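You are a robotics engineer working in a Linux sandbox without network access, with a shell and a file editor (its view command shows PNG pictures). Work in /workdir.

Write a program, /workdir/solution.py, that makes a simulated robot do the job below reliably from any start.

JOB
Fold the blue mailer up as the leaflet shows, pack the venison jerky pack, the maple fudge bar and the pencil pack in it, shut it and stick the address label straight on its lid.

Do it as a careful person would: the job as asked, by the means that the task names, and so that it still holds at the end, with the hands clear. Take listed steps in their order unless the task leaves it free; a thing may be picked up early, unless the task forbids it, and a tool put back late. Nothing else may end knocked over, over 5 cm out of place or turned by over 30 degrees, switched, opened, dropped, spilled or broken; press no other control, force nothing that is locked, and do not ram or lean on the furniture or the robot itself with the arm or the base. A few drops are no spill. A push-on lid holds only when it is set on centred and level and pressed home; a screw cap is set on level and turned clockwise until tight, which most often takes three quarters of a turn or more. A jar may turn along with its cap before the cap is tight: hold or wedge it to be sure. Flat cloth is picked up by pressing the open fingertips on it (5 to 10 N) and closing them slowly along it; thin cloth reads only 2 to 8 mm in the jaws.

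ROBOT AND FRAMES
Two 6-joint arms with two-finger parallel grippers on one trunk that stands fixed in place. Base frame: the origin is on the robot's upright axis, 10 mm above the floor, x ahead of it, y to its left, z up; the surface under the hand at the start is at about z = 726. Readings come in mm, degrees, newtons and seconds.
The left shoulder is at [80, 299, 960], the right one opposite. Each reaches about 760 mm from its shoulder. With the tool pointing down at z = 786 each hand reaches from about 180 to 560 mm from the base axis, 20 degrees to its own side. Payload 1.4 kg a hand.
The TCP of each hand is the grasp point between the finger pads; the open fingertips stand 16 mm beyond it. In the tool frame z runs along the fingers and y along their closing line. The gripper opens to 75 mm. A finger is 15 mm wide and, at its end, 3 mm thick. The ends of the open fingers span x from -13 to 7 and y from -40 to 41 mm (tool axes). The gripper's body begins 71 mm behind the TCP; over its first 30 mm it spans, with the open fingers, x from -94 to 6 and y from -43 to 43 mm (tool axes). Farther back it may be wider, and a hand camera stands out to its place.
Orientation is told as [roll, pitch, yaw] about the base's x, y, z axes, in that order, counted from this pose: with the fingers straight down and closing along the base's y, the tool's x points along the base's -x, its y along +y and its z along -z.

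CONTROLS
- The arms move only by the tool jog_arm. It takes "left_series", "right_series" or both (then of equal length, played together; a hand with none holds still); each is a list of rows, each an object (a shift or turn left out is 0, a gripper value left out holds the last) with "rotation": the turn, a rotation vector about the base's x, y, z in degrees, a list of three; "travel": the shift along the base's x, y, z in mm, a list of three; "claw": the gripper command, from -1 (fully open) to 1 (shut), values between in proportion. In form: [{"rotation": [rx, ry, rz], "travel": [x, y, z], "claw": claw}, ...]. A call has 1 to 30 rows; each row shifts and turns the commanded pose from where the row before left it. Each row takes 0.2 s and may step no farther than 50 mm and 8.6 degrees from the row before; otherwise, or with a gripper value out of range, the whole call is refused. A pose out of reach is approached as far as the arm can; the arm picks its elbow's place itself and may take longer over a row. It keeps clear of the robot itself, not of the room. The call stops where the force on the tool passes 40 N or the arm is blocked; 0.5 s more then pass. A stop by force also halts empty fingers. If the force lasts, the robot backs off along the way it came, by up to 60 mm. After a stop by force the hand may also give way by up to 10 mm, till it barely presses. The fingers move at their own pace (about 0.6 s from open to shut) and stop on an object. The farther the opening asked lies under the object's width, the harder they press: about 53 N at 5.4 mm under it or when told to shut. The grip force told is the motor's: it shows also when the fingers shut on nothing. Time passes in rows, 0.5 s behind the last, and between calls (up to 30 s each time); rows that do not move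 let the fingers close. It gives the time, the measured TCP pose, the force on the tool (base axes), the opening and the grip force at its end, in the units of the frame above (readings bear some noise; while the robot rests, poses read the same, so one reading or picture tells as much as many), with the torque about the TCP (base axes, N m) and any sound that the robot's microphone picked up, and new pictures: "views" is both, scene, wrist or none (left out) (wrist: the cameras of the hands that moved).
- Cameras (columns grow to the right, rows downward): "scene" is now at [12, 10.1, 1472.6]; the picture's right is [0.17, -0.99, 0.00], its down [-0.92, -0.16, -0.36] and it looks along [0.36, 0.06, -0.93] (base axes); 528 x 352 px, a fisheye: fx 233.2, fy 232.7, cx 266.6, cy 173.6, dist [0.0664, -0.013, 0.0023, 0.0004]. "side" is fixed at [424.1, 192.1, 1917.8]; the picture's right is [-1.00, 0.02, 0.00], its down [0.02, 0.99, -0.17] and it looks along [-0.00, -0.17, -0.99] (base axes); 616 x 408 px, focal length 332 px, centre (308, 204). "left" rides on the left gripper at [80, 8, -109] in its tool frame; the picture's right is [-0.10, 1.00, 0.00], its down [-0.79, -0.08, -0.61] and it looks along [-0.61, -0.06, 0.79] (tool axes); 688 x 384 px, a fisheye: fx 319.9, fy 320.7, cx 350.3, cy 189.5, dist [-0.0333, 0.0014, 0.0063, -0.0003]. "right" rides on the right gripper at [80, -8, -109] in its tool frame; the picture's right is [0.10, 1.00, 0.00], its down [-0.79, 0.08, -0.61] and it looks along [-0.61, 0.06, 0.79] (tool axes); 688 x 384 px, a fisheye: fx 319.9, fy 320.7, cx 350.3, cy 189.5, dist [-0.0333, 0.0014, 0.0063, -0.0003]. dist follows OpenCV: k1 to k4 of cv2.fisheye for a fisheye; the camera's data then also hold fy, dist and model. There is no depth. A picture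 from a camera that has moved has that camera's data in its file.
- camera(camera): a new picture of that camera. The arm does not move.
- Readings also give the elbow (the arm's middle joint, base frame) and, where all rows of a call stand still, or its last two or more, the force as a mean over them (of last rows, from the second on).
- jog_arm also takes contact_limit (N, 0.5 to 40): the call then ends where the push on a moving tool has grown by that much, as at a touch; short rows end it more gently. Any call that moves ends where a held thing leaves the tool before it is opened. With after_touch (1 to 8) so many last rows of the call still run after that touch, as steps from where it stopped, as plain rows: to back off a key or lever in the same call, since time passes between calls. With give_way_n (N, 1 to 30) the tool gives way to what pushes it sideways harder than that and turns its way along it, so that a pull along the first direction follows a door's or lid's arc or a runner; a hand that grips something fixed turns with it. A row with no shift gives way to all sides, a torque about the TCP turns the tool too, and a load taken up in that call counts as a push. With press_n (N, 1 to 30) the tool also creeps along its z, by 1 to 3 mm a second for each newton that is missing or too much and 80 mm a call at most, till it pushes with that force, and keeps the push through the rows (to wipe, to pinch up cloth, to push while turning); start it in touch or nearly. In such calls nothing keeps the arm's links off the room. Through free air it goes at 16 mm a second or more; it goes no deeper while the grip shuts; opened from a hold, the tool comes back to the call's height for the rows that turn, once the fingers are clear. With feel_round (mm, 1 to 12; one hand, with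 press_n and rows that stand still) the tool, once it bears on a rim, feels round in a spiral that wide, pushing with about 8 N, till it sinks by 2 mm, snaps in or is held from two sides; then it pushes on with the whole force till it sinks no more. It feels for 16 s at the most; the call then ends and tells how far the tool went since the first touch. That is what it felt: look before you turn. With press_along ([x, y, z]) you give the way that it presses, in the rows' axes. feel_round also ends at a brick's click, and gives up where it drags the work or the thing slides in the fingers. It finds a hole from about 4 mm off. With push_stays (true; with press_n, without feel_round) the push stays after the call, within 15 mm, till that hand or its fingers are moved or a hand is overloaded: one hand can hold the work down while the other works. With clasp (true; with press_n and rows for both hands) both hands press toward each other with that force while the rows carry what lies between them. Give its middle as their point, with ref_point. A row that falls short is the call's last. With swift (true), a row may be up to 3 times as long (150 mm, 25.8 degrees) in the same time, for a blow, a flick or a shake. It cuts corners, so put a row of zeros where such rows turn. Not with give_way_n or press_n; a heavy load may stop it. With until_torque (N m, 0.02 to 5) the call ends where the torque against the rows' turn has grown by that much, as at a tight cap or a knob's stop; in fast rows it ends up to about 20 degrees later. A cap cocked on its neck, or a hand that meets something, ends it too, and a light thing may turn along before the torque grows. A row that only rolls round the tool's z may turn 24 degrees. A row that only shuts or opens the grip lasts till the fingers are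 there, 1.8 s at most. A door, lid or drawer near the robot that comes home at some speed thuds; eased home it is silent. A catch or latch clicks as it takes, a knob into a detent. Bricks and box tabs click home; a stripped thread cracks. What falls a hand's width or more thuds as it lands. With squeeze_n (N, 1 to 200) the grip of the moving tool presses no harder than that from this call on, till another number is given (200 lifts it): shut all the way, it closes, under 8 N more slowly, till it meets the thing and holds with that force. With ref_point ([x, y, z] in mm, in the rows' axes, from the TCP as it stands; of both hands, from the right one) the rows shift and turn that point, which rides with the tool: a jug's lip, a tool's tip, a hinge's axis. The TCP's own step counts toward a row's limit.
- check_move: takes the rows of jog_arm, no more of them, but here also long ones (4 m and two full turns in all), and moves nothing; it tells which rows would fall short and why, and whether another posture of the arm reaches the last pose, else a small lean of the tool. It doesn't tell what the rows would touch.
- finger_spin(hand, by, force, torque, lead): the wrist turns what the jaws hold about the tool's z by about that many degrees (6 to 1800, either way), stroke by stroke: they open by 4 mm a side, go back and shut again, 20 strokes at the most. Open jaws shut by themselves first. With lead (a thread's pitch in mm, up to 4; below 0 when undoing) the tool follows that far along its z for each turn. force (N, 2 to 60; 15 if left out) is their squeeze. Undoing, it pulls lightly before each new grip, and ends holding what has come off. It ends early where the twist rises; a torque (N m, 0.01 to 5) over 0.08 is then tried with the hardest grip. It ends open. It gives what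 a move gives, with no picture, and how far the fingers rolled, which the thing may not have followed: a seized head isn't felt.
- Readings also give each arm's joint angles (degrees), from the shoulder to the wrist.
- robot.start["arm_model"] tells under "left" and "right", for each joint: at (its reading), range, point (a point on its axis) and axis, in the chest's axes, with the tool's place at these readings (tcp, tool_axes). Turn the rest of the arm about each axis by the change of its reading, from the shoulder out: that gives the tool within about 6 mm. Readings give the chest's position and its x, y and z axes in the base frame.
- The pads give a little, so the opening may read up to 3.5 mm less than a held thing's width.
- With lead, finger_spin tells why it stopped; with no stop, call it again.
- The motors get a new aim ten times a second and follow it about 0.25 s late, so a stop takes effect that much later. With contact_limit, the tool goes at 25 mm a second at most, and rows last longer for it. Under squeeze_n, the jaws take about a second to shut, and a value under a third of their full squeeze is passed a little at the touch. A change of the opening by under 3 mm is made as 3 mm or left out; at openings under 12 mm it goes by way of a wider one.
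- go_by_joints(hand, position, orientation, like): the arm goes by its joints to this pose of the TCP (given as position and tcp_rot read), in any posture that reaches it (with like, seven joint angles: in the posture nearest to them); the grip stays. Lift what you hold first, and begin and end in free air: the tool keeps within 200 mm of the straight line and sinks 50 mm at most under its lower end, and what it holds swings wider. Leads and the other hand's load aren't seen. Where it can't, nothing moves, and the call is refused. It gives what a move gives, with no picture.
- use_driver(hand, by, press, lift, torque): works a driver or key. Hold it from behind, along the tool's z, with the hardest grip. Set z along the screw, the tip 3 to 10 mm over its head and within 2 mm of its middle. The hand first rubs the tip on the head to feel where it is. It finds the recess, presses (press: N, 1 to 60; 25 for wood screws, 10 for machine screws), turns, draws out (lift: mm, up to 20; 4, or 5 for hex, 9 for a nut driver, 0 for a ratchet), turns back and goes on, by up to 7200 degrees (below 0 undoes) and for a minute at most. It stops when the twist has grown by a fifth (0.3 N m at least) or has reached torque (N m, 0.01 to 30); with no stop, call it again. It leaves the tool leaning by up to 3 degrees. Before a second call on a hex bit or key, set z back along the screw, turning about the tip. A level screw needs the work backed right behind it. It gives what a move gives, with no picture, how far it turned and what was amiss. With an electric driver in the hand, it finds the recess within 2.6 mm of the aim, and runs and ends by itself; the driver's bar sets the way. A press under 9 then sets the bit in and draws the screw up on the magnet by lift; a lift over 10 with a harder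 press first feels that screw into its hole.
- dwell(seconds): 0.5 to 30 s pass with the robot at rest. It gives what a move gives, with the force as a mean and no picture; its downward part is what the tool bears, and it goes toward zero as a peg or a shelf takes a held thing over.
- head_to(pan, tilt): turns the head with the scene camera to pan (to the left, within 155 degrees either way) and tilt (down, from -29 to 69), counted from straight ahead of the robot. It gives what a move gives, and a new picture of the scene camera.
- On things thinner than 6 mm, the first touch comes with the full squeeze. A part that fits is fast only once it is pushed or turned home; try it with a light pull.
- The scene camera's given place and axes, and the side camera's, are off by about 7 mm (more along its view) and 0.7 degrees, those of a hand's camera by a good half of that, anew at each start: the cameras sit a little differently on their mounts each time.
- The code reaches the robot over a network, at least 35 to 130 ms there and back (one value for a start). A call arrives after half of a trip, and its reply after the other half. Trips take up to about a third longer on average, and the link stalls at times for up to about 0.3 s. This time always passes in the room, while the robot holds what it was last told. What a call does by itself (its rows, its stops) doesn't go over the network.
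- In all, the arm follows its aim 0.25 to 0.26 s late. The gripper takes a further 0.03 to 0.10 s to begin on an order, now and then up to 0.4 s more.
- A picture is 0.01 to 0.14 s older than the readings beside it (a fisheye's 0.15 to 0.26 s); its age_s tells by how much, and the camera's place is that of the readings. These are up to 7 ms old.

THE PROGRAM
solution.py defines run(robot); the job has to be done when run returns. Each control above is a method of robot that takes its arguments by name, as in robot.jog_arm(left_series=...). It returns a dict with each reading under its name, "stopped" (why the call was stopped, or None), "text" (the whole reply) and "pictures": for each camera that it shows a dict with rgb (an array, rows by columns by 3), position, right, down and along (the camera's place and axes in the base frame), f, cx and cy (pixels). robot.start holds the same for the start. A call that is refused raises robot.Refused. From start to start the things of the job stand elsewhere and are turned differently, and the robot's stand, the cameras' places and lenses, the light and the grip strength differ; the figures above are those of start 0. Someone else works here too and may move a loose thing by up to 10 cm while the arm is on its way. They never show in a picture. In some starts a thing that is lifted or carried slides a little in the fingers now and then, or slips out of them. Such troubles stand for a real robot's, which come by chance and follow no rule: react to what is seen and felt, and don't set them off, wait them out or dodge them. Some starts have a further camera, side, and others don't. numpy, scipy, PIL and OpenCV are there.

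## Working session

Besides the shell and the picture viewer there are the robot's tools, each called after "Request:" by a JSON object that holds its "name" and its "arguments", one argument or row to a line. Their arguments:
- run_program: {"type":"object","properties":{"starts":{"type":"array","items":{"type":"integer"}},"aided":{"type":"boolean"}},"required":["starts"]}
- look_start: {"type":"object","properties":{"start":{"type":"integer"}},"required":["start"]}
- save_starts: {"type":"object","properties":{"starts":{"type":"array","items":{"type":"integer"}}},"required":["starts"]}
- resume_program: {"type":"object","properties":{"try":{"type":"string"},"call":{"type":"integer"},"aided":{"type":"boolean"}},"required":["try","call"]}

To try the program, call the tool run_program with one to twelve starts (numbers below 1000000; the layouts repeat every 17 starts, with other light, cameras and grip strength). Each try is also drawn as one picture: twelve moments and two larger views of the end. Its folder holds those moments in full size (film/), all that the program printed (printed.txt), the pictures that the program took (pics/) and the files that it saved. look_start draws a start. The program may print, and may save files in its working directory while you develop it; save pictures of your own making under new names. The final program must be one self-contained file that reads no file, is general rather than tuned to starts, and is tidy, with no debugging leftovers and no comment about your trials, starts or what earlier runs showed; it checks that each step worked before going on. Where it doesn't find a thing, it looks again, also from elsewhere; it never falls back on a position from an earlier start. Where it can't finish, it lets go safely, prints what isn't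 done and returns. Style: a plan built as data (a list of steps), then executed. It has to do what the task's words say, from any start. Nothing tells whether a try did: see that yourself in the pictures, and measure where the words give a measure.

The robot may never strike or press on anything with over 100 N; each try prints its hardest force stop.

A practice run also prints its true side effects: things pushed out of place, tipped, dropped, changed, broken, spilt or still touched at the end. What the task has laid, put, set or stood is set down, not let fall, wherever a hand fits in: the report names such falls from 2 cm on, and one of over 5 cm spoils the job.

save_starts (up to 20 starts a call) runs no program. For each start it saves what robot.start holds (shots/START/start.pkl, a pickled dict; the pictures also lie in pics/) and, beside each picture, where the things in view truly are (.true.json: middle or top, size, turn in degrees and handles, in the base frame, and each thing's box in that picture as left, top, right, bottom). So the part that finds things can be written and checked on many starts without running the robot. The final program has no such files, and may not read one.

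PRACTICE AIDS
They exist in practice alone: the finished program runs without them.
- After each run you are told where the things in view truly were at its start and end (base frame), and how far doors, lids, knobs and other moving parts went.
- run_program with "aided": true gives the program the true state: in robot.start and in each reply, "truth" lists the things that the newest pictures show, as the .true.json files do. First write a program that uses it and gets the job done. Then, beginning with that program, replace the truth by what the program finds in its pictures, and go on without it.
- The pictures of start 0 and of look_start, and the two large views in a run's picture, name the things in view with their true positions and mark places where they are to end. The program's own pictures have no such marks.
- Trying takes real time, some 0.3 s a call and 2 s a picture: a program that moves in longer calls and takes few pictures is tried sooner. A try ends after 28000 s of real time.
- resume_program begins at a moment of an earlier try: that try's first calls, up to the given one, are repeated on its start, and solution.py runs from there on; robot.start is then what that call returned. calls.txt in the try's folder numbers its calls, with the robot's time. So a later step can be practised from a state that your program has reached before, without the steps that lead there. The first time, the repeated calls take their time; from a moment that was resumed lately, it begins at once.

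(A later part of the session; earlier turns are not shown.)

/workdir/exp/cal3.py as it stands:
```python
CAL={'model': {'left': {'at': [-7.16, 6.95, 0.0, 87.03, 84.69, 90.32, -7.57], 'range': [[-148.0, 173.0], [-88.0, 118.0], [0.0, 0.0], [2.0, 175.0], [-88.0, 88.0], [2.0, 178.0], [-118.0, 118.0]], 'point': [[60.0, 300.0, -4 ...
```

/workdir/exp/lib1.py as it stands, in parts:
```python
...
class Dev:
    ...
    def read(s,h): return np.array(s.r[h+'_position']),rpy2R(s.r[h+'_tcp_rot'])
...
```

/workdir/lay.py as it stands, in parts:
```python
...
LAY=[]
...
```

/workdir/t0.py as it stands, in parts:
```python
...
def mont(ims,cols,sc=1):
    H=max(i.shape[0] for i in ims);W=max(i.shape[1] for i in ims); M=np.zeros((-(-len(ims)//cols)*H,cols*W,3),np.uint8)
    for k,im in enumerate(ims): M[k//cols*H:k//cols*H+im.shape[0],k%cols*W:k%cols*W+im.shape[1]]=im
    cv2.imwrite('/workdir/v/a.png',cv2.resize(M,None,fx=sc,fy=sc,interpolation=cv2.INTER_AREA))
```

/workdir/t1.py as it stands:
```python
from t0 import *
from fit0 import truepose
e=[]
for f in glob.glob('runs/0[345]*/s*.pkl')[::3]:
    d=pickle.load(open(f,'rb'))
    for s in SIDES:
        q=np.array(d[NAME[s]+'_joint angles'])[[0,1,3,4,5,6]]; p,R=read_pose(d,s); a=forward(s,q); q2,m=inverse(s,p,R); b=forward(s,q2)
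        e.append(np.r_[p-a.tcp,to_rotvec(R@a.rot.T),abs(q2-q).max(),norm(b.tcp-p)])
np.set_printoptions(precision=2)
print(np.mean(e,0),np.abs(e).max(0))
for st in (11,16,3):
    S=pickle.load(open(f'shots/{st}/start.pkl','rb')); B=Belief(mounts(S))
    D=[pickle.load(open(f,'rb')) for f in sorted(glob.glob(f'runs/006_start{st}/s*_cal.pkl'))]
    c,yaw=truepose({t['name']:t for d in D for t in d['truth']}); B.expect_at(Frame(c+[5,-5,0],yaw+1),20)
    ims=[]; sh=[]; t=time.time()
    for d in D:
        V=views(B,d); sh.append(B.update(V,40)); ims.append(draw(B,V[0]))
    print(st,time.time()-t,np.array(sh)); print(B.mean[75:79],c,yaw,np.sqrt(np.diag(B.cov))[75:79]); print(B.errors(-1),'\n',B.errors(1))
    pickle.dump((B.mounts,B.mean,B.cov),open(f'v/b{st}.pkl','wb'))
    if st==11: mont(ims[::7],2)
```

```bash
cd /workdir; cat exp/e5.py
```

```text
def H(s,*a,**k): return R(*a,**k) if s>0 else L(*a,**k)
def hold(d,s,u=35,v=25,F=30):
    d.go(H(s,[s*u,v,120],O(0,s*10,0),0,TIP),H(s,[s*u,v,10]),H(s,[s*u,v,3],v=4),H(s,None,None,None,None,DN(F)),tag='hold')
def away(d,s,v=0):
    p=d.at(HS[s>0])
    d.go(H(s,None,None,None,None,Z0),H(s,[p[0],p[1],130]),H(s,[s*220,v,130],O(),None,TIP),tag='away',views='wrist')
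def front1(d):
    U=55
    d.go(M(R([U,-60,150],O(90,1.5,-90),75,[0,-37.5,16]),L([-85,45,80],O(0,25,180),0)),R([U,-61,10]),R([U,-61,3],v=4),R(None,None,None,None,DN(20)),R(),tag='down')
    d.go(R([U,-59,3],None,0,n=3),R(n=4),squeeze_n=10,tag='close',views='wrist')
    d.go(R(None,O(90,33,90)),R(n=20),tag='r33',views='wrist')
    d.go(R(None,None,75,n=3),R(None,O(90,10,90),None,None,Z0),R([U,-65,60]),tag='rel',views='wrist',squeeze_n=200)
    d.frame()
def front2(d):
    U=55; P=arc([U,-59,1.5],[0,-1,0])
    d.go(R([U,-137,60],RY(25)@O(90,8,-90),75,[0,37.5,16])); hold(d,-1)
    d.go(R([U,-137,40],RY(25)@O(90,8,-90),75,[0,37.5,16]),R([U,-137,5],v=12),R([U,-123,5],v=6),*[R(P(a,65+(a-20)/14,1)-[0,0,13],RY(25)@O(90,8-(a-20)*8/70,-90)) for a in range(20,91,10)],tag='a90',views='wrist')
    d.go(*[R(P(a,59,1.5)) for a in range(100,151,10)],R(n=24),tag='150',views='wrist')
    d.go(*[R(P(a,59,1.5)) for a in range(140,79,-20)],R([U,-75,110]),tag='rel',views='wrist')
    d.frame()
def fear(d,s):
    P=arc([s*95,-59,45],[s,0,0],[0,1,0])
    d.go(H(s,P(0,35)+[0,-16,65],O(-s*78),75,TIP),H(s,P(0,35)+[0,-16,0],v=20),tag='ear',views='wrist')
    d.go(H(s,P(12,35),None,0,n=5),H(s,n=4),squeeze_n=12,tag='grip')
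    d.go(*[H(s,P(a,35),O(s*(a-90))) for a in range(18,145,6)],tag='144',views='wrist')
    d.dwell(5)
    d.go(*[H(s,P(a,35),O(s*(a-90))) for a in range(138,85,-6)],H(s,None,None,20,n=2),H(s,P(90,35)+[0,0,65]),tag='rel',views='wrist')
    d.frame()

def pinch(d,s,u,V,W=75,A=35,tilt=0):
    h=HS[s>0]; lean=3.0; Q=lambda l:RY(s*l)@RX(tilt)@O()
    d.go(H(s,[s*u,V,120],Q(lean),W,[6*(tilt>0),s*W/2,16]),H(s,[s*u,V,10]),H(s,[s*u,V,2.5],v=4),H(s,None,None,None,None,DN(22)),H(s,n=2),tag='down',squeeze_n=200)
    for i in range(0 if d.until else 6):
        Rm=d.read(h)[1]; F=np.array(d.r[h+'_ft_force'])@Rm; T=np.array(d.r[h+'_ft_torque'])@Rm
        share=s*1000*T[0]/F[2]/(W/2); log('   lean %.1f share %.2f'%(lean,share))
        if 0.3<share<0.8: break
        lean+=np.clip(share-0.55,-1,1)*0.9
        d.go(H(s,None,Q(lean)),H(s,n=2),tag='lvl')
    d.go(H(s,[s*(u-2),V,2.5],None,W-18,n=1),H(s,n=3),squeeze_n=9,tag='close',views='wrist')
    d.go(H(s,None,Q(-A)),H(s,n=18),tag='pinch',views='wrist')
    d.go(H(s,None,None,75,n=3),H(s,None,Q(-10),None,None,Z0),H(s,[s*(u+4),V,40]),tag='rel',views='wrist',squeeze_n=200)
    d.frame()
def bear(d,s):
    V=85; P=arc([s*95,V,1.5],[s,0,0])
    pinch(d,s,86,V,70,tilt=8)
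    if not d.until and d.T['blue mailer %s back ear'%HS[s>0]]['now']<8 and 'dry' not in d.r: raise Stop
    d.go(H(s,[s*156,V,40],O(0,s*10,0),60,[0,-s*30,16])); hold(d,-s,50,80,20)
    d.go(H(s,[s*156,V,4],v=12),H(s,[s*143,V,4],v=6),*[H(s,P(a,50+(a-20)/18,1)-[0,0,11]) for a in range(20,91,10)],tag='a90',views='wrist')
    d.go(*[H(s,P(a,43,0)) for a in range(100,151,10)],H(s,n=24),tag='150',views='wrist')
    d.go(*[H(s,P(a,43,1.5)) for a in range(140,79,-20)],H(s,[s*110,V,110]),tag='rel',views='wrist')
    away(d,-s); d.frame()
def crank(d,s,a0,a1,l0,rel):
    P=arc([s*95,59,1.5],[0,1,0]); r=46; b=40
    d.go(H(s,P(a0+b,r)+[0,-10,55],O(0,l0,90),30,TIP),H(s,P(a0+b,r),v=15),H(s,None,None,0,n=3),tag='grip',views='wrist',squeeze_n=200)
    d.go(*[H(s,P(a+b,r),O(0,l0-(a-a0),90)) for a in np.linspace(a0,a1,14)[1:]],H(s,n=15),tag='crank',views='wrist')
    if rel:
        d.go(*[H(s,P(a+b,r),O(0,l0-(a-a0),90)) for a in np.linspace(a1,a1*.55,6)[1:]],H(s,None,None,30,n=2),H(s,P(a1*.55+b,r)+[0,-20,50]),tag='rel',views='wrist')
        d.frame()


def roll(d,s):
    V=-4; Q=lambda l:RY(s*l)@RX(30)@O()
    def X(u,z,*a,**k): return H(s,[s*u,V,z],*a,**k)
    C=arc([s*98,V,1.5],[s,0,0]); T=arc([s*98,V,74.5],[0,0,1],[-s,0,0])
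    def G(pi,po):
        pi=np.array(pi,float);po=np.array(po,float); e=po-pi; w=min(np.hypot(*e),75); e/=np.hypot(*e); m=pi+e*w/2
        return X(m[0],m[1],Q(np.degrees(np.arctan2(-e[1],e[0]))),w)
    def GT(a,r=52): p=T(a,r); p=np.array([s*p[0],p[2]]); return G(p,p+[65,-37.5])
    d.go(*[H(s,C(a,130)) for a in (10,20,30,40,50)[1+s:]],v=10,tag='a50',views='wrist')
    d.go(*[H(s,C(a,128),Q(30)) for a in (60,70,80,90,97)],v=15,tag='a90',views='wrist')
    d.go(H(s,T(30,52)),H(s,n=8),v=3,tag='t30',views='wrist')
    d.go(M(GT(30),n=4),H(s,n=2),GT(45),H(s,n=8),v=3,tag='t45',views='wrist')
    d.go(GT(60),GT(75),G((44,72),(104,42)),v=5,tag='t90',views='wrist')
    d.go(G((47,50),(99,34)),G((58,28),(99,24)),G((68,15),(100,15)),H(s,n=2),v=6,tag='e',views='wrist')
    d.go(X(90,16,Q(2),18),H(s),X(95,16,Q(4),0),H(s,n=4),v=10,tag='f',views='wrist')
    d.go(X(94,16,Q(0),14),H(s,n=2),X(94,10,v=3),H(s,None,None,None,None,DN(18)),H(s,n=8),tag='press',views='wrist')

def WG(s,a,l,w=48,h=66,dv=0,op=None,tilt=29):
    r=np.radians(a); p=np.array([s*(87+w*np.cos(r)),-w*np.sin(r),h])
    return H(s,RX(l)@p+[0,59+dv,74.5],RX(l)@RZ(s*(90-a))@RX(tilt)@O(),op,TIP)
def W2(*a,n=1,v=30,**k): return M(WG(1,*a,**k),WG(-1,*a,**k),n=n,v=v)
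def main(d):
    B=dict(fw=90,bw=90,lfe=90,rfe=90,lbe=90,rbe=90,low=90,row=90,lwt=90,rwt=90,liw=90,riw=90)
    d.frame(); d.ex('llw rlw',**B)
    d.go(M(R([190,30,170]),L([-190,30,170])),W2(0,0,75,115,op=30),W2(0,0,v=12),W2(0,0,op=0,n=4),tag='grip',views='both')
    d.go(*[W2(a,0) for a in range(4,93,4)],W2(92,0,n=5),tag='wings',views='both')
    for l0 in (0,15,30):
        d.ex('llw rlw',l=l0+2); d.c=d.c+d.M@[0,25,0]
        d.go(*[W2(92,l0+l,dv=(l-15)*25/15) for l in range(3,16,3)],tag='lid',views='both')
```

```bash
cd /workdir; cat exp/e5_old.py | sed -n '/^def crank/,$p' | tail -n +9; echo ------; sed -n '/^def main/,$p' runs/044*/solution.py 2>/dev/null; ls runs/044*/ | head -30
```

```text
def side1(d,s):
    pinch(d,s,178,-8,tilt=26)
    if not d.until and d.T['blue mailer %s inner wall'%HS[s>0]]['now']+d.T['blue mailer %s wall top'%HS[s>0]]['now']<8 and 'dry' not in d.r: raise Stop
def side2(d,s):
    V=-18
    def X(u,z,*a,**k): return H(s,[s*u,V,z],*a,**k)
    C=arc([s*98,V,1.5],[s,0,0])
    d.go(X(262,50,RY(s*25)@RX(30)@O(),0,TIP),X(262,6,v=12),X(243,6,v=6),X(225,20),H(s,C(20,112)),H(s,C(30,107)),v=15,tag='30',views='wrist')
    d.go(*[H(s,C(a,105)) for a in (40,50,60,70)],v=15,tag='60',views='wrist')
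    d.go(*[H(s,C(a,105),RY(s*(110-a)*25/40)@RX(30)@O()) for a in (80,90,100,110)],H(s,n=10),v=15,tag='a90',views='wrist')
    P=arc([s*93,V,73],[-s,0,0],[0,0,-1])
    def G(g):
        p=P(g,50,1.5); w=min(103-abs(p[0]),75) if g<90 else 8; return H(s,p+[s*w/2,0,0],None,w)
    d.go(H(s,P(-30,46,1.5)),H(s,P(-10,50,1.5)),tag='-10',views='wrist')
    d.go(G(0),G(10),H(s),G(20),G(30),tag='g30',views='wrist')
    d.go(G(40),G(50),G(60),tag='g60',views='wrist')
    d.go(G(70),G(80),G(90),H(s,n=3),tag='g90',views='wrist')
    d.go(H(s,None,None,30,n=2),X(95,120),tag='rel',views='wrist')
def side3(d,s,k=0):
    V=-18; Q=lambda l:RY(s*l)@RX(30)@O()
    def X(u,z,*a,**k): return H(s,[s*u,V,z],*a,**k)
    if not k: d.go(X(100,118),X(160,125),X(185,100,Q(30)),tag='back',views='wrist'); d.frame()
    def G(pi,po):
        pi=np.array(pi,float);po=np.array(po,float); e=po-pi; w=min(np.hypot(*e),75); e/=np.hypot(*e); m=pi+e*w/2
        return X(m[0],m[1],Q(np.degrees(np.arctan2(-e[1],e[0]))),w)
    if not k: d.go(G((175,88),(240,50)),G((150,88),(215,50)),G((120,100),(185,62)),G((90,104),(155,66)),G((65,98),(130,60)),G((50,86),(115,48)),v=15,tag='a',views='wrist')
    if not k: d.go(G((48,70),(100,42)),H(s,n=2),v=10,tag='b',views='wrist')
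    if not k: d.go(G((54,52),(99,36)),H(s,n=2),v=10,tag='c',views='wrist')
    d.go(G((68,35),(99,30)),H(s,n=2),v=10,tag='d',views='wrist')
    d.go(G((82,26),(99,26)),H(s,n=2),v=10,tag='e',views='wrist')
    d.go(G((92,22),(98,22)),H(s,n=4),v=10,tag='f',views='wrist')
    d.go(H(s,None,None,30,n=2),X(95,120),tag='rel',views='wrist')
def side4(d,s):
    V=-18; Q=lambda l:RY(s*l)@RX(30)@O()
    def X(u,z,*a,**k): return H(s,[s*u,V,z],*a,**k)
    C=arc([s*98,V,1.5],[s,0,0])
    def G(pi,po):
        pi=np.array(pi,float);po=np.array(po,float); e=po-pi; w=min(np.hypot(*e),75); e/=np.hypot(*e); m=pi+e*w/2
        return X(m[0],m[1],Q(np.degrees(np.arctan2(-e[1],e[0]))),w)
    P=arc([95,59,1.5],[0,1,0]); p=P(132,46)
    d.go(X(275,30,Q(40),0,TIP),R(None,None,None,None,Z0),R(p+[0,0,45],RY(4)@O(0,-44,90),v=12),tag='lift',views='wrist')
    d.go(X(265,12),X(228,11),X(229,18),R(P(126,46),O(0,-38,90),v=12),R(None,None,None,None,DN(8)),v=15,tag='under',views='wrist')
    d.frame()
    d.go(*[H(s,C(a,130)) for a in (10,20,30,40,50)],v=20,tag='a50',views='wrist')
    d.go(*[H(s,C(a,128),Q(30)) for a in (60,70,80,90,97)],v=20,tag='a90',views='wrist')
    T=arc([s*98,V,74.5],[0,0,1],[-s,0,0])
    d.go(H(s,T(30,52)),H(s,n=8),v=3,tag='t30',views='wrist')
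    def GT(a,r=52): p=T(a,r); p=np.array([s*p[0],p[2]]); return G(p,p+[65,-37.5])
    d.go(M(GT(30),n=4),H(s,n=2),tag='open')
    d.go(GT(45),H(s,n=8),v=3,tag='t45',views='wrist')
    d.go(GT(60),GT(75),H(s,n=8),v=5,tag='t75',views='wrist')
    d.go(R(P(131,46),O(0,-43,90),None,None,DN(12)))
    d.go(G((44,72),(104,42)),H(s,n=15),v=15,tag='a',views='wrist')
    d.go(G((43,68),(100,42)),H(s,n=2),v=10,tag='b',views='wrist')
    d.go(G((51,48),(99,34)),H(s,n=2),v=10,tag='c',views='wrist')
    d.go(G((67,32),(99,28)),H(s,n=2),v=10,tag='d',views='wrist')
    d.go(G((68,14),(100,14)),H(s,n=2),v=6,tag='e',views='wrist')
    d.go(X(90,15,Q(3),18),H(s),X(95,16,Q(6),0),H(s,n=6),v=10,tag='f',views='wrist')
    d.go(X(95,16,Q(0),0),H(s,n=6),v=10,tag='f2',views='wrist')
    d.go(H(s,None,None,30,n=2),X(95,120),tag='rel',views='wrist')
def front3(d):
    U=55; P=arc([U,-59,1.5],[0,-1,0]); F=lambda a,n:n*np.array([0,np.sin(np.radians(a)),np.cos(np.radians(a))])
    d.go(*[R(P(a,59,1.5),None,None,None,F(a,7)) for a in list(range(90,161,10))+[163]],R(n=24),tag='a150',views='wrist')
    d.go(*[R(P(a,59,1.5),None,None,None,Z0) for a in range(150,79,-20)],R([U,-75,110]),tag='rel',views='wrist')
    d.frame()
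def main(d):
    d.frame()
    d.go(L(None,None,None,None,Z0),L([-35,25,30])); hold(d,-1,60); fear(d,1)
    away(d,-1); hold(d,1,60,25); fear(d,-1)
    away(d,-1); away(d,1); bear(d,1); away(d,1); bear(d,-1)
    crank(d,-1,0,60,5,0); d.frame()
    P=arc([95,59,1.5],[0,1,0]); r=46; b=40
    d.go(R(P(100,r)+[0,-20,55],O(0,-12,90),30,TIP),R(P(100,r),v=15),R(None,None,0,n=3),tag='grip',views='wrist',squeeze_n=200)
    d.go(L(None,None,30,n=2),L([-95,20,100]),L([-200,0,120],O()),tag='leave')
    d.go(*[R(P(a+b,r),O(0,-12-(a-60),90)) for a in np.linspace(60,92,7)[1:]],R(None,None,None,None,DN(15)),tag='crank',views='wrist')
    d.frame(); side4(d,-1)
    d.frame(); Q=RX(30)@O()
    d.go(L([-93,-10,110],Q,0),L(n=3),L([-93,-10,78],v=8),L(None,None,None,None,DN(15)),L(n=8),tag='p15',views='wrist')
    d.go(L(None,None,None,None,DN(28)),L(n=18),tag='p28',views='wrist')
    d.go(L(None,None,None,None,Z0),L([-93,-10,120]),L([-200,-18,130]),R(None,None,None,None,Z0),R(None,None,14,n=3),R([95,25,100],O(0,-40,90)),R([220,10,120],O(0,-30,90)),tag='leave',views='both')
------
def main(d):
    d.frame(); d.ex('riw rwt row liw lwt low lfe rfe',fw=90,bw=90,lfe=90,rfe=90,lbe=90,rbe=90)
    Q=RX(30)@O()
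    d.go(M(L([-95,-4,120],Q,30,TIP),R([262,-4,70],RY(30)@Q,0,TIP)),L([-95,-4,35]),L(None,None,0,n=4),tag='grip',views='wrist')
    d.go(L([-103,-4,37],RY(-14)@Q),R([255,-4,50]),R([215,-4,50],v=15),tag='lift',views='wrist')
    d.go(M(R([220,-4,48]),L([-95,-4,35],Q),n=12),L(None,None,None,None,DN(15)),tag='under',views='wrist')
    d.frame(); roll(d,1)
    d.go(M(R(None,None,30,None,Z0),L(None,None,30,None,Z0),n=3),M(R([95,-4,120]),L([-95,-4,120])),M(R([200,-4,140],O()),L([-200,-4,140],O())),tag='rel',views='both')
calls.txt
film
film.png
log.txt
pics
printed.txt
s077_grip.pkl
s078_lift.pkl
s079_under.pkl
s080_a50.pkl
s081_a90.pkl
s082_t30.pkl
s083_t45.pkl
s084_t90.pkl
s085_e.pkl
s086_f.pkl
s087_press.pkl
s088_rel.pkl
solution.py
state.txt
```

```bash
cd /workdir; cat exp/e6.py; echo -----; cat exp/e7.py; echo ----; cat lay.py; cat show.py
```

```text
def H(s,*a,**k): return R(*a,**k) if s>0 else L(*a,**k)
def hold(d,s,u=35,v=25,F=30):
    d.go(H(s,[s*u,v,120],O(0,s*10,0),0,TIP),H(s,[s*u,v,10]),H(s,[s*u,v,3],v=4),H(s,None,None,None,None,DN(F)),tag='hold')
def away(d,s,v=0):
    p=d.at(HS[s>0])
    d.go(H(s,None,None,None,None,Z0),H(s,[p[0],p[1],130]),H(s,[s*220,v,130],O(),None,TIP),tag='away',views='wrist')
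def front1(d):
    U=55
    d.go(M(R([U,-60,150],O(90,1.5,-90),75,[0,-37.5,16]),L([-85,45,80],O(0,25,180),0)),R([U,-61,10]),R([U,-61,3],v=4),R(None,None,None,None,DN(20)),R(),tag='down')
    d.go(R([U,-59,3],None,0,n=3),R(n=4),squeeze_n=10,tag='close',views='wrist')
    d.go(R(None,O(90,33,90)),R(n=20),tag='r33',views='wrist')
    d.go(R(None,None,75,n=3),R(None,O(90,10,90),None,None,Z0),R([U,-65,60]),tag='rel',views='wrist',squeeze_n=200)
    d.frame()
def front2(d):
    U=55; P=arc([U,-59,1.5],[0,-1,0])
    d.go(R([U,-137,60],RY(25)@O(90,8,-90),75,[0,37.5,16])); hold(d,-1)
    d.go(R([U,-137,40],RY(25)@O(90,8,-90),75,[0,37.5,16]),R([U,-137,5],v=12),R([U,-123,5],v=6),*[R(P(a,65+(a-20)/14,1)-[0,0,13],RY(25)@O(90,8-(a-20)*8/70,-90)) for a in range(20,91,10)],tag='a90',views='wrist')
    d.go(*[R(P(a,59,1.5)) for a in range(100,151,10)],R(n=24),tag='150',views='wrist')
    d.go(*[R(P(a,59,1.5)) for a in range(140,79,-20)],R([U,-75,110]),tag='rel',views='wrist')
    d.frame()
def fear(d,s):
    P=arc([s*95,-59,45],[s,0,0],[0,1,0])
    d.go(H(s,P(0,35)+[0,-16,65],O(-s*78),75,TIP),H(s,P(0,35)+[0,-16,0],v=20),tag='ear',views='wrist')
    d.go(H(s,P(12,35),None,0,n=5),H(s,n=4),squeeze_n=12,tag='grip')
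    d.go(*[H(s,P(a,35),O(s*(a-90))) for a in range(18,145,6)],tag='144',views='wrist')
    d.dwell(5)
    d.go(*[H(s,P(a,35),O(s*(a-90))) for a in range(138,85,-6)],H(s,None,None,20,n=2),H(s,P(90,35)+[0,0,65]),tag='rel',views='wrist')
    d.frame()

def pinch(d,s,u,V,W=75,A=35,tilt=0):
    h=HS[s>0]; lean=3.0; Q=lambda l:RY(s*l)@RX(tilt)@O()
    d.go(H(s,[s*u,V,120],Q(lean),W,[6*(tilt>0),s*W/2,16]),H(s,[s*u,V,10]),H(s,[s*u,V,2.5],v=4),H(s,None,None,None,None,DN(22)),H(s,n=2),tag='down',squeeze_n=200)
    for i in range(0 if d.until else 6):
        Rm=d.read(h)[1]; F=np.array(d.r[h+'_ft_force'])@Rm; T=np.array(d.r[h+'_ft_torque'])@Rm
        share=s*1000*T[0]/F[2]/(W/2); log('   lean %.1f share %.2f'%(lean,share))
        if 0.3<share<0.8: break
        lean+=np.clip(share-0.55,-1,1)*0.9
        d.go(H(s,None,Q(lean)),H(s,n=2),tag='lvl')
    d.go(H(s,[s*(u-2),V,2.5],None,W-18,n=1),H(s,n=3),squeeze_n=9,tag='close',views='wrist')
    d.go(H(s,None,Q(-A)),H(s,n=18),tag='pinch',views='wrist')
    d.go(H(s,None,None,75,n=3),H(s,None,Q(-10),None,None,Z0),H(s,[s*(u+4),V,40]),tag='rel',views='wrist',squeeze_n=200)
    d.frame()
def bear(d,s):
    V=85; P=arc([s*95,V,1.5],[s,0,0])
    pinch(d,s,86,V,70,tilt=8)
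    if not d.until and d.T['blue mailer %s back ear'%HS[s>0]]['now']<8 and 'dry' not in d.r: raise Stop
    d.go(H(s,[s*156,V,40],O(0,s*10,0),60,[0,-s*30,16])); hold(d,-s,50,80,20)
    d.go(H(s,[s*156,V,4],v=12),H(s,[s*143,V,4],v=6),*[H(s,P(a,50+(a-20)/18,1)-[0,0,11]) for a in range(20,91,10)],tag='a90',views='wrist')
    d.go(*[H(s,P(a,43,0)) for a in range(100,151,10)],H(s,n=24),tag='150',views='wrist')
    d.go(*[H(s,P(a,43,1.5)) for a in range(140,79,-20)],H(s,[s*110,V,110]),tag='rel',views='wrist')
    away(d,-s); d.frame()
def crank(d,s,a0,a1,l0,rel):
    P=arc([s*95,59,1.5],[0,1,0]); r=46; b=40
    d.go(H(s,P(a0+b,r)+[0,-10,55],O(0,l0,90),30,TIP),H(s,P(a0+b,r),v=15),H(s,None,None,0,n=3),tag='grip',views='wrist',squeeze_n=200)
    d.go(*[H(s,P(a+b,r),O(0,l0-(a-a0),90)) for a in np.linspace(a0,a1,14)[1:]],H(s,n=15),tag='crank',views='wrist')
    if rel:
        d.go(*[H(s,P(a+b,r),O(0,l0-(a-a0),90)) for a in np.linspace(a1,a1*.55,6)[1:]],H(s,None,None,30,n=2),H(s,P(a1*.55+b,r)+[0,-20,50]),tag='rel',views='wrist')
        d.frame()


def roll(d,s):
    V=-4; Q=lambda l:RY(s*l)@RX(30)@O()
    def X(u,z,*a,**k): return H(s,[s*u,V,z],*a,**k)
    C=arc([s*98,V,1.5],[s,0,0]); T=arc([s*98,V,74.5],[0,0,1],[-s,0,0])
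    def G(pi,po):
        pi=np.array(pi,float);po=np.array(po,float); e=po-pi; w=min(np.hypot(*e),75); e/=np.hypot(*e); m=pi+e*w/2
        return X(m[0],m[1],Q(np.degrees(np.arctan2(-e[1],e[0]))),w)
    def GT(a,r=52): p=T(a,r); p=np.array([s*p[0],p[2]]); return G(p,p+[65,-37.5])
    d.go(*[H(s,C(a,130)) for a in (10,20,30,40,50)[1+s:]],v=10,tag='a50',views='wrist')
    d.go(*[H(s,C(a,128),Q(30)) for a in (60,70,80,90,97)],v=15,tag='a90',views='wrist')
    d.go(H(s,T(30,52)),H(s,n=8),v=3,tag='t30',views='wrist')
    d.go(M(GT(30),n=4),H(s,n=2),GT(45),H(s,n=8),v=3,tag='t45',views='wrist')
    d.go(GT(60),GT(75),G((44,72),(104,42)),v=5,tag='t90',views='wrist')
    d.go(G((47,50),(99,34)),G((58,28),(99,24)),G((68,15),(100,15)),H(s,n=2),v=6,tag='e',views='wrist')
    d.go(X(90,16,Q(2),18),H(s),X(95,16,Q(4),0),H(s,n=4),v=10,tag='f',views='wrist')
    d.go(X(94,16,Q(0),14),H(s,n=2),X(94,10,v=3),H(s,None,None,None,None,DN(18)),H(s,n=8),tag='press',views='wrist')

def WG(s,a,l,w=48,h=66,dv=0,op=None,tilt=29):
    r=np.radians(a); p=np.array([s*(87+w*np.cos(r)),-w*np.sin(r),h])
    return H(s,RX(l)@p+[0,59+dv,74.5],RX(l)@RZ(s*(90-a))@RX(tilt)@O(),op,TIP)
def W2(*a,n=1,v=30,**k): return M(WG(1,*a,**k),WG(-1,*a,**k),n=n,v=v)
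def CP(dl,ph,s=37.5,U=10,F=None,op=None):
    a,b=np.radians([dl,ph]); K=np.array([59-114.5*np.cos(a),74.5+114.5*np.sin(a)])
    pr=K+s*np.array([np.cos(a),-np.sin(a)])+1.3*np.array([np.sin(a),np.cos(a)])
    pf=K-s*np.array([np.cos(b),np.sin(b)])+1.3*np.array([-np.sin(b),np.cos(b)])
    m=(pr+pf)/2; e=pr-pf; l=np.degrees(np.arctan2(e[1],e[0]))
    return R([U,*m],RX(l)@O(90),min(75,np.hypot(*e)) if op is None else op,TIP,None if F is None else RX(l)@np.array(DN(F)))
def anvil(ph):
    b=np.radians(ph); a=np.radians(np.arange(0,18.4,.1))
    return np.degrees(a[np.argmin(abs((114.5*np.sin(a)+.5)*np.cos(b)-(119.3-114.5*np.cos(a))*np.sin(b)-1.3))])
def main(d):
    B=dict(fw=90,bw=90,lfe=90,rfe=90,lbe=90,rbe=90,low=90,row=90,lwt=90,rwt=90,liw=90,riw=90,llw=90,rlw=90,l=45)
    d.ex('llw rlw',**B); U=10
    LP=arc([U,59,74.5],[0,-1,0])
    d.go(M(WG(1,92,45,op=12),n=3),WG(1,92,45,50,100),R([125,-40,115]),R([190,-20,170],RX(30)@O(20)),R([150,-20,215],RX(15)@O(90),75),R(LP(45,152,-14),RX(12)@O(90),75,[0,37.5,16]),R(LP(45,152,-1.3),v=8),tag='top',views='both')
    d.go(M(WG(-1,92,45,op=12),n=3),WG(-1,92,45,50,100),L([-125,-40,115]),L([-200,-40,130],RY(-30)@O(-90)),tag='leave',views='both')
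    d.frame(); d.ex('l tf',l=90)
    d.go(*[R(LP(a,152,-1.3)) for a in range(40,0,-5)],CP(0.5,0),tag='flat',views='both')
    d.frame(); d.ex('l tf lwt low liw llw lbe')
    d.go(L([-150,35,130],RY(-20)@O(),0),L([-95,35,90]),L([-95,35,75],v=6),L(None,None,None,None,DN(25)),tag='pin',views='both')
    d.frame()
    U=-10
    def T(v,z,l,F=None,**k): return R([U,v,z],RX(l)@RY(30)@O(90),0,TIP,None if F is None else [0,F,0],**k)
    A=arc([U,-55.5,80],[0,-1,0],[0,0,-1])
    d.go(M(R([10,-60,100]),L(None,None,None,None,DN(25))),T(-104,95,15),*[M(T(*A(a,48,4)[1:],15+a/4),v=8) for a in range(0,41,10)],R(n=15),tag='b50',views='both')
    d.go(T(*A(15,50)[1:],20),T(-132,66,20),T(-130,38,20),T(-112,38,22),v=15,tag='round',views='both')
    d.go(T(-107,42,22,3),T(-102,52,22,5),T(-95,66,20,5),v=5,tag='up',views='both')
    d.go(T(-85,78,20),T(-68,80,20,4),v=5,tag='in1',views='both')
    d.go(T(-48,80,20),R(n=5),v=5,tag='in2',views='both')
    d.go(T(-45,62,20),T(-45,62,20,1),v=5,tag='dn1',views='both')
    P=arc([-72,59,74.5],[0,-1,0]); d.ex('',l=44,tf=112)
    d.go(L(None,None,None,None,Z0),L([-115,30,110]),L([-115,20,160],RY(-28)@O()),L(P(56,70,-3)),tag='over',views='both')
    d.ex('l tf')
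    d.go(*[L(P(a,70,-3)) for a in (50,45,40,35,30,26)],v=5,tag='lid',views='both')
    d.go(M(T(-52,84,20,0),L(P(20,70,-3)),v=5),T(-75,100,20),T(-75,130,20),R([160,-60,150]),tag='out',views='both')
    d.go(*[L(P(a,70,-3)) for a in (15,10,5,0)],L(None,None,None,None,DN(15)),L(n=5),v=5,tag='home',views='both')
    d.go(L(None,None,None,None,Z0),L([-90,-10,130]),L([-200,-40,130],RY(-30)@O(-90)),tag='end',views='both')
-----
def main(d):
    d.c=np.array([381,-385,726.]); d.M=RZ(-88); d.ex(' '.join(['base','fw','bw','l','tf']+[a+b for a in 'lr' for b in ('fe','be','lw','ow','wt','iw')]))
    l=30; Q=RX(l)@RY(35)@O(-90); n=RX(l)@[0,-1,0]
    def T(v,z,w,**k): return R(np.array([0,v,z])+n*w/2,Q,w,[-8,0,16],**k)
    d.go(R([-100,-10,170],O(0),40),R([0,-10,170],O(-90)),T(-45,130,40),T(-45,81,40),tag='pre',views='both')
    d.go(T(-21,79,40),T(-21,77,20),R(n=2),v=6,tag='in',views='wrist')
    d.go(T(-21,76,12,n=2),T(-21,75.5,0,n=2),R(n=4),tag='grip',views='wrist')
    d.go(T(-21,90,0),v=3,tag='l15',views='wrist')
    d.go(T(-15,110,0),v=3,tag='l35',views='wrist')
    d.go(T(-5,135,0),v=4,tag='l60',views='wrist')
    d.go(T(-5,175,0),v=6,tag='l100',views='both')
    d.c=np.array([462,-19,726.]); d.M=RZ(-82); U=15
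    d.ex('',fw=90,bw=90,lfe=90,rfe=90,lbe=90,rbe=90,low=90,row=90,lwt=90,rwt=90,liw=90,riw=90,llw=90,rlw=90,l=91,tf=90)
    def T(v,z,l,w=0,**k): return R([U,v,z],RX(l)@RY(35)@O(-90),w,[-8,0,16],**k)
    d.go(T(-37,170,45),M(T(-28,125,60),L([-90,10,130],RY(-30)@O(-90),0)),tag='above',views='both')
    d.go(T(-30,106,60),v=4,tag='z90',views='both')
    d.go(T(-33,94,60),v=3,tag='z80',views='both')
    d.go(L([U,32,100]),L([U,32,78],v=5),L(None,None,None,None,DN(8)),L(n=5),tag='press',views='both')
    d.go(T(-33,97,60,10,n=3),R(n=2),tag='open',views='both')
    d.go(T(-70,105,60,10),v=4,tag='back',views='both')
    d.go(M(T(-85,120,60,10),L(None,None,None,None,Z0)),L([-60,10,130]),tag='off',views='both')
----
import json,glob
LAY=[]
for s in range(17):
    T={}
    for f in glob.glob(f'/workdir/shots/{s}/pics/*.true.json'):
        for t in json.load(open(f))['things']: T[t['name']]=t
    LAY.append(T)
import sys,cv2,numpy as np,glob,os,pickle
# show.py run cols scale spec...   spec = index:cam[,cam]  (cam l r s d)
run=sorted(glob.glob(f'/workdir/runs/{sys.argv[1]}*'))[-1]; cols=int(sys.argv[2]); sc=float(sys.argv[3])
N={'l':'left','r':'right','s':'scene','d':'side'}
ims=[]
for sp in sys.argv[4:]:
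    k,cs=sp.split(':')
    fs=sorted(glob.glob(f'{run}/s{int(k):03d}_*.pkl')) if k.isdigit() else sorted(glob.glob(f'{run}/s???_{k}.pkl'))
    for f in fs:
      d=pickle.load(open(f,'rb'))
      for c in cs:
        p=d['pictures'].get(N[c.lower()])
        if p is None: continue
        im=np.ascontiguousarray(p['rgb'][:,:,::-1])
        if c in 'lr': im=cv2.rotate(im,1)
        if c=='s': im=cv2.resize(im[90:282,92:436],(688,384),interpolation=cv2.INTER_CUBIC)
        if c=='d': im=cv2.resize(im[108:300,136:480],(688,384),interpolation=cv2.INTER_CUBIC)
        im=cv2.resize(im,None,fx=sc,fy=sc,interpolation=cv2.INTER_CUBIC if sc>1 else cv2.INTER_AREA)
        b=os.path.basename(f)[1:-4]+' '+c
        cv2.putText(im,b,(4,14),0,0.5,(0,0,0),3);cv2.putText(im,b,(4,14),0,0.5,(0,255,255),1)
        ims.append(im)
H=max(i.shape[0] for i in ims);W=max(i.shape[1] for i in ims)
rows=(len(ims)+cols-1)//cols
M=np.zeros((rows*H,cols*W,3),np.uint8)
for k,im in enumerate(ims):
    M[k//cols*H:k//cols*H+im.shape[0],k%cols*W:k%cols*W+im.shape[1]]=im
cv2.imwrite('/workdir/v/a.png',M)
```

```bash
cd /workdir; python3 - <<'E'
import cv2,numpy as np
from lay import LAY
ims=[cv2.imread(f'shots/{s}/pics/000_scene.png') for s in range(17)]
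from t0 import mont
mont(ims[:9],3,1)
for s,T in enumerate(LAY):
    print(s,' | '.join('%s %s %s'%(k[:7],T[k].get('centre',T[k].get('top')),T[k].get('yaw')) for k in T if k in('blue mailer','maple fudge bar','address label') or ('blue' not in k and 'pack' not in k and 'tray' not in k and 'feeder' not in k)))
print([k for k in LAY[0]])
E
cat exp/cal3.py | cut -c1-100; python3 - <<'E'
import numpy as np
for s in (11,16,3):
    exec(open(f'/workdir/exp/cal{s}.py').read())
    print(s,{k:np.round(v,1).tolist() for k,v in CAL.items() if k!='model'})
E
```

```text
0 blue ma [344.0, 66.0, 727.0] -126.0 | maple f [415.0, 430.0, 737.0] -74.0 | address [300.0, -380.0, 801.0] -94.0
1 blue ma [377.0, -14.0, 732.0] -138.0 | maple f [410.0, 317.0, 743.0] -144.0 | address [345.0, -442.0, 806.0] -89.0
2 blue ma [453.0, -109.0, 731.0] -42.0 | maple f [527.0, 243.0, 742.0] 97.0 | address [404.0, -452.0, 805.0] -102.0
3 blue ma [375.0, 26.0, 737.0] -102.0 | maple f [406.0, 450.0, 747.0] -57.0 | address [373.0, -387.0, 810.0] -59.0
4 blue ma [418.0, 33.0, 743.0] -85.0 | maple f [577.0, 417.0, 753.0] 111.0 | address [393.0, -334.0, 816.0] -126.0
5 blue ma [339.0, -25.0, 742.0] -73.0 | maple f [492.0, 448.0, 752.0] -6.0 | address [428.0, -342.0, 815.0] -65.0
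6 blue ma [240.0, -170.0, 736.0] -107.0 | maple f [460.0, 291.0, 746.0] -41.0 | address [293.0, -535.0, 809.0] -71.0
7 blue ma [384.0, -113.0, 727.0] -109.0 | maple f [363.0, 296.0, 737.0] -84.0 | address [378.0, -419.0, 800.0] -78.0
8 blue ma [438.0, -55.0, 743.0] -113.0 | maple f [398.0, 327.0, 754.0] 162.0 | address [449.0, -411.0, 817.0] -120.0
9 blue ma [424.0, -51.0, 746.0] -81.0 | maple f [582.0, 319.0, 757.0] -93.0 | address [437.0, -420.0, 820.0] -116.0
10 blue ma [439.0, -34.0, 728.0] -80.0 | maple f [454.0, 378.0, 739.0] 118.0 | address [376.0, -412.0, 802.0] -98.0
11 blue ma [352.0, -4.0, 727.0] -89.0 | maple f [512.0, 386.0, 738.0] -111.0 | address [381.0, -385.0, 801.0] -88.0
12 blue ma [262.0, -180.0, 727.0] -84.0 | maple f [437.0, 275.0, 738.0] -16.0 | address [295.0, -488.0, 801.0] -96.0
13 blue ma [439.0, -124.0, 736.0] -108.0 | maple f [515.0, 267.0, 747.0] 100.0 | address [438.0, -474.0, 810.0] -105.0
14 blue ma [354.0, -22.0, 735.0] -56.0 | maple f [419.0, 365.0, 745.0] 17.0 | address [332.0, -450.0, 808.0] -92.0
15 blue ma [423.0, -10.0, 743.0] -82.0 | maple f [603.0, 328.0, 753.0] -64.0 | address [422.0, -466.0, 816.0] -98.0
16 blue ma [315.0, -69.0, 738.0] -73.0 | maple f [460.0, 337.0, 749.0] 73.0 | address [352.0, -402.0, 812.0] -104.0
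['blue mailer', 'venison jerky pack', 'blue mailer inside', 'maple fudge bar', 'pencil pack', 'address label', 'blue mailer left front ear', 'blue mailer right outer wall', 'blue mailer right wall top', 'blue mailer right front ear', 'blue mailer left wall top', 'blue mailer left outer wall', 'blue mailer right inner wall', 'blue mailer right back ear', 'blue mailer left inner wall', 'treat tray']
CAL={'model': {'left': {'at': [-7.16, 6.95, 0.0, 87.03, 84.69, 90.32, -7.57], 'range': [[-148.0, 173
11 {'chest': [0.2, 0.0, 959.8], 'left': [0.5, -1.1, 0.3, -0.7, 1.1, -2.6, -1.3, -2.3, -10.0, -0.2, -0.0, 0.1], 'right': [0.2, -0.9, 0.3, -0.5, 1.2, 3.1, 1.2, 2.2, 1.4, 0.1, -0.0, -0.0], 'c': [351.2, -2.9, 725.8], 'yaw': -88.9}
16 {'chest': [-0.1, -0.0, 960.2], 'left': [0.2, -1.2, 0.5, 0.6, 0.6, 1.2, -0.3, -2.2, -5.2, 0.1, 0.1, 0.1], 'right': [-0.2, -1.0, 0.1, 1.4, 0.2, 2.0, 1.6, 2.1, 9.1, -0.1, 0.4, 0.2], 'c': [308.4, -69.2, 737.7], 'yaw': -72.7}
3 {'chest': [0.1, -0.1, 960.1], 'left': [-0.6, 2.5, -5.9, 8.0, -0.9, 0.8, 1.9, 0.9, 12.0, 0.3, -0.1, -0.2], 'right': [0.3, -1.7, 1.3, -2.4, 0.6, 3.1, 4.2, 1.6, -6.1, -0.6, -0.1, -0.2], 'c': [374.7, 26.4, 735.2], 'yaw': -102.4}
```

View /workdir/v/a.png

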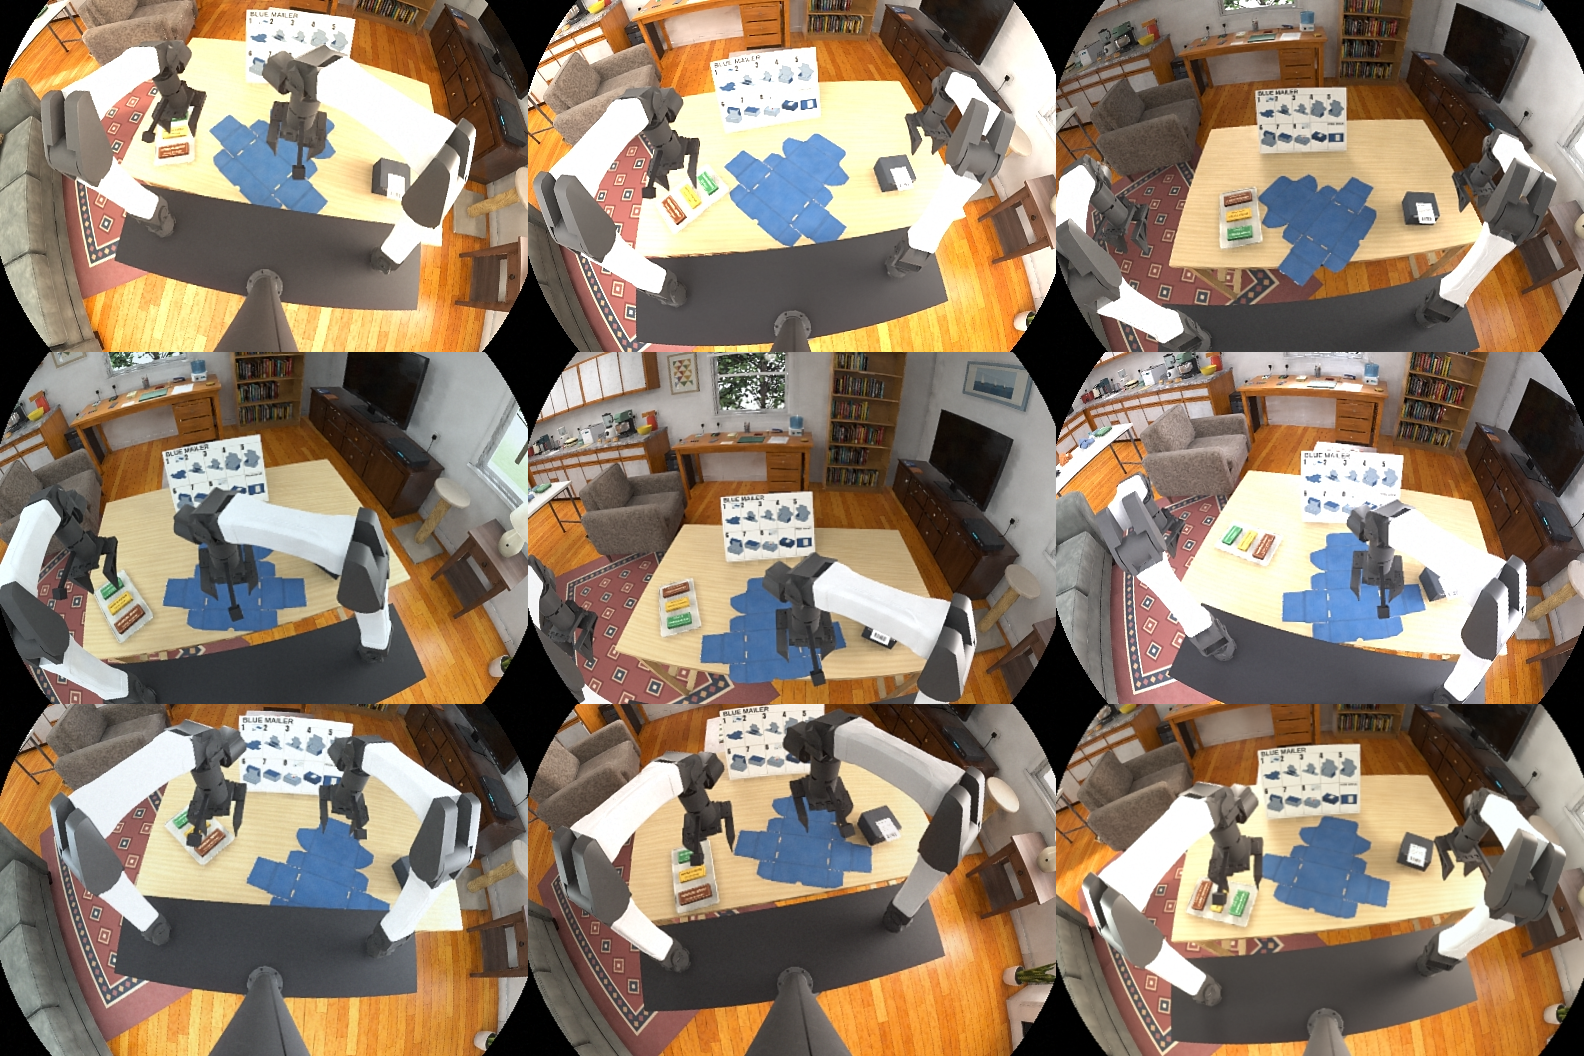

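```bash
cd /workdir; python3 t1.py; sed -n 1,30p fit0.py | cut -c1-220; head -c 1500 hand.py; sed -n '/def main/,$p' runs/006_start11/solution.py | cut -c1-250; cat runs/006_start16/printed.txt | tail -5 | cut -c1-300
```

```text
[-0.03  0.01 -0.    0.    0.01  0.01  0.09  0.  ] [0.67 0.63 0.59 0.12 0.13 0.12 0.39 0.  ]
11 2.5801897048950195 [0.96 0.96 0.96 1.   0.81 0.92 0.86 0.83 0.66 0.92 0.87 0.89 0.8  0.94 0.99 0.93 1.   0.86 0.95 0.91 0.9  0.73 0.96 0.88 0.81 0.72]
[350.33  -2.89 725.2  -89.13] [351.75  -4.   727.5 ] -88.85707978237899 [0.56 0.77 1.02 0.1 ]
[ 0.63 -0.74  0.34 -0.72  1.14 -2.85  0.    0.04  0.07  0.43 -0.04 -0.    0.   -0.    0.    0.08  0.03 -0.   -1.05 -2.56 -9.69 -0.28 -0.1   0.01  0.  ] 
 [ 0.2  -0.95  0.58 -0.51  1.09  3.39  0.    0.04  0.08  0.45 -0.03 -0.    0.   -0.    0.    0.07  0.03 -0.    1.28  1.1   1.8  -0.12 -0.17 -0.15 -0.03]
16 2.548118829727173 [0.93 0.91 0.94 0.99 0.83 0.84 0.86 0.85 0.65 0.88 0.85 0.88 0.78 0.93 0.97 0.95 0.99 0.77 0.91 0.87 0.88 0.62 0.91 0.94 0.78 0.6 ]
[306.47 -70.13 739.62 -73.08] [315.   -69.25 738.5 ] -72.7013900012907 [0.58 0.73 1.02 0.11]
[ 0.53 -0.99  0.28  0.8   0.67  1.1   0.    0.04  0.09  0.42 -0.06  0.    0.   -0.    0.    0.07  0.06  0.   -0.14 -1.19 -6.13  0.17  0.16  0.1  -0.07] 
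 [-0.38 -1.3   0.7   1.36  0.19  2.21  0.    0.05  0.08  0.48 -0.22 -0.    0.   -0.    0.    0.08  0.   -0.    1.61  1.95  7.05 -0.35  0.39  0.21  0.03]
3 2.5356409549713135 [0.95 0.97 0.98 1.   0.86 0.97 0.83 0.86 0.7  0.94 0.89 0.85 0.85 0.94 0.88 0.86 0.92 0.81 0.89 0.87 0.8  0.77 0.86 0.85 0.65 0.83]
[367.04  38.   741.58 -99.91] [374.88  26.25 736.5 ] -102.37363326678594 [0.58 0.85 1.06 0.11]
[-2.41  0.5  -2.96  7.61 -1.07  2.02  0.    0.05  0.13  0.74  0.02  0.    0.    0.   -0.   -0.04  0.08  0.    1.58 -4.49  5.   -0.4  -0.4   0.5   0.07] 
 [ 2.33 -1.96 -0.03 -1.17  0.71  2.87  0.    0.1   0.06  0.45 -0.07  0.    0.   -0.   -0.    0.06 -0.    0.    3.73  4.54 -6.58 -0.41  0.01 -0.25  0.05]
from vis0 import *
from scipy.optimize import least_squares
from scipy.ndimage import map_coordinates
np.set_printoptions(precision=1,suppress=True,linewidth=200)
HALF=[(0,-120.5),(6,-122.3),(10,-127),(11,-131.5),(97,-131.5),(97,-129),(124,-129),(150,-114),(150,-59),(178,-59),(178,-55),(247,-55),(247,55),(178,55),(178,59),(150,59),(150,114),(124,129),(97,129),(97,136),(120,149),(1
def samples(HALF,step=5):
    P=np.array(HALF+[(-u,v) for u,v in HALF[-2:0:-1]],float)
    S=[];N=[]
    for a,b in zip(P,np.roll(P,-1,0)):
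        L=np.linalg.norm(b-a)
        if L<9: continue
        t=(b-a)/L
        for s in np.linspace(3,L-3,max(2,int(L/step))):
            q=a+s*t
            if abs(q[0])>240 and 19<abs(q[1])<45: continue
            S.append(q);N.append([t[1],-t[0]])
    return np.c_[S,np.zeros(len(S))],np.c_[N,np.zeros(len(S))]
def fit(p,C,R,S,N,ranges=(30,20,10,5,4)):
    im=cv2.GaussianBlur(p['rgb'].astype(np.float32),(0,0),0.6)
    ch=(im[...,2]-im[...,0])/(im[...,2]+im[...,0]+20)
    H,W=ch.shape
    for rg in ranges:
        P=S.copy(); facing=((C-P)*N).sum(1)>0; P[:,2]=np.where(facing,-1.5,1.5)
        q=projc(p,(P-C)@R); T=np.c_[-N[:,1],N[:,0],N[:,2]]
        t=projc(p,(P+T-C)@R)-q; t/=np.linalg.norm(t,axis=1)[:,None]; n=np.c_[t[:,1],-t[:,0]]
        n*=np.sign(((projc(p,(P+N-C)@R)-q)*n).sum(1))[:,None]
        s=np.arange(-rg-6,rg+6.1,0.5); Q=q[:,None]+s[None,:,None]*n[:,None]
        c=map_coordinates(ch,[Q[...,1],Q[...,0]],order=1); r=map_coordinates(im[...,0],[Q[...,1],Q[...,0]],order=1)
        g=np.gradient(r,axis=1)[:,12:-12]; ok=(c[:,:-24]>0.2)&(c[:,18:-6]<-0.05)&(r[:,18:-6]>r[:,:-24]+40)
        gg=np.where(ok,g,0); k=gg.argmax(1); good=(gg.max(1)>5)&(q[:,0]>8)&(q[:,0]<W-8)&(q[:,1]>8)&(q[:,1]<H-8)&(k>0)&(k<g.shape[1]-1)
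import numpy as np, cv2
from kin import rod
def boxpts(lo,hi,st=10):
    g=[np.linspace(a,b,max(2,int((b-a)/st)+1)) for a,b in zip(lo,hi)]
    P=np.stack(np.meshgrid(*g,indexing='ij'),-1); m=np.ones(P.shape[:3],bool); m[1:-1,1:-1,1:-1]=False
    return P[m]
_c={}
def handpts(h,w=75,st=8):
    w=round(w)
    if (h,w) in _c: return _c[h,w]
    F=[]
    for t in np.arange(0,90,5.):
        x0=-8-t*86/87; th=np.interp(t,[0,16,41,86],[2,3.5,11,25])
        for x in np.linspace(x0,6,max(2,int((6-x0)/5))):
            for y in (0,th): F+=[[x,w/2+y,16-t],[x,-w/2-y,16-t]]
    cy=8 if h=='left' else -8
    _c[h,w]=np.vstack([F,boxpts([-94,-max(43,w/2+25),-98],[6,max(43,w/2+25),-75],st),boxpts([-80,-36,-240],[-8,36,-101],st),boxpts([65,cy-14,-140],[98,cy+14,-107],st),boxpts([-14,-6,-131],[62,6,-119],st)])
    return _c[h,w]
def mir(P): return P+[(-u,v) for u,v in P[::-1]]
PARTS={'base':(None,None,None,mir([(98,-59),(98,59)])),
 'fw':('base',(0,-59),(-1,0),mir([(96,-131.5),(96,-59)])),'bw':('base',(0,59),(1,0),mir([(96,59),(96,132)])),
 'l':('bw',(0,132),(1,0),mir([(89,132),(89,246.5)])),'tf':('l',(0,246.5),(1,0),mir([(82.3,246.5),(82.3,291),(77.5,305),(63,311.7)]))}
for s,n in ((1,'r'),(-1,'l')):
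    for k,par,u,P in (('fe','fw',95,[(95,-60.4),(95,-129.4),(124,-128.3),(150,-114),(150,-60.4)]),('be','bw',95,[(95,60.4),(95,129.4),(124,128.3),(150,114),(150,60.4)]),
        ('lw','l',87,[(87,134),(97,136),(110,141.5),(122,149.5),(138,166),(151,184),(151,218),(87,239)]),('ow','base',98.2,[(
```

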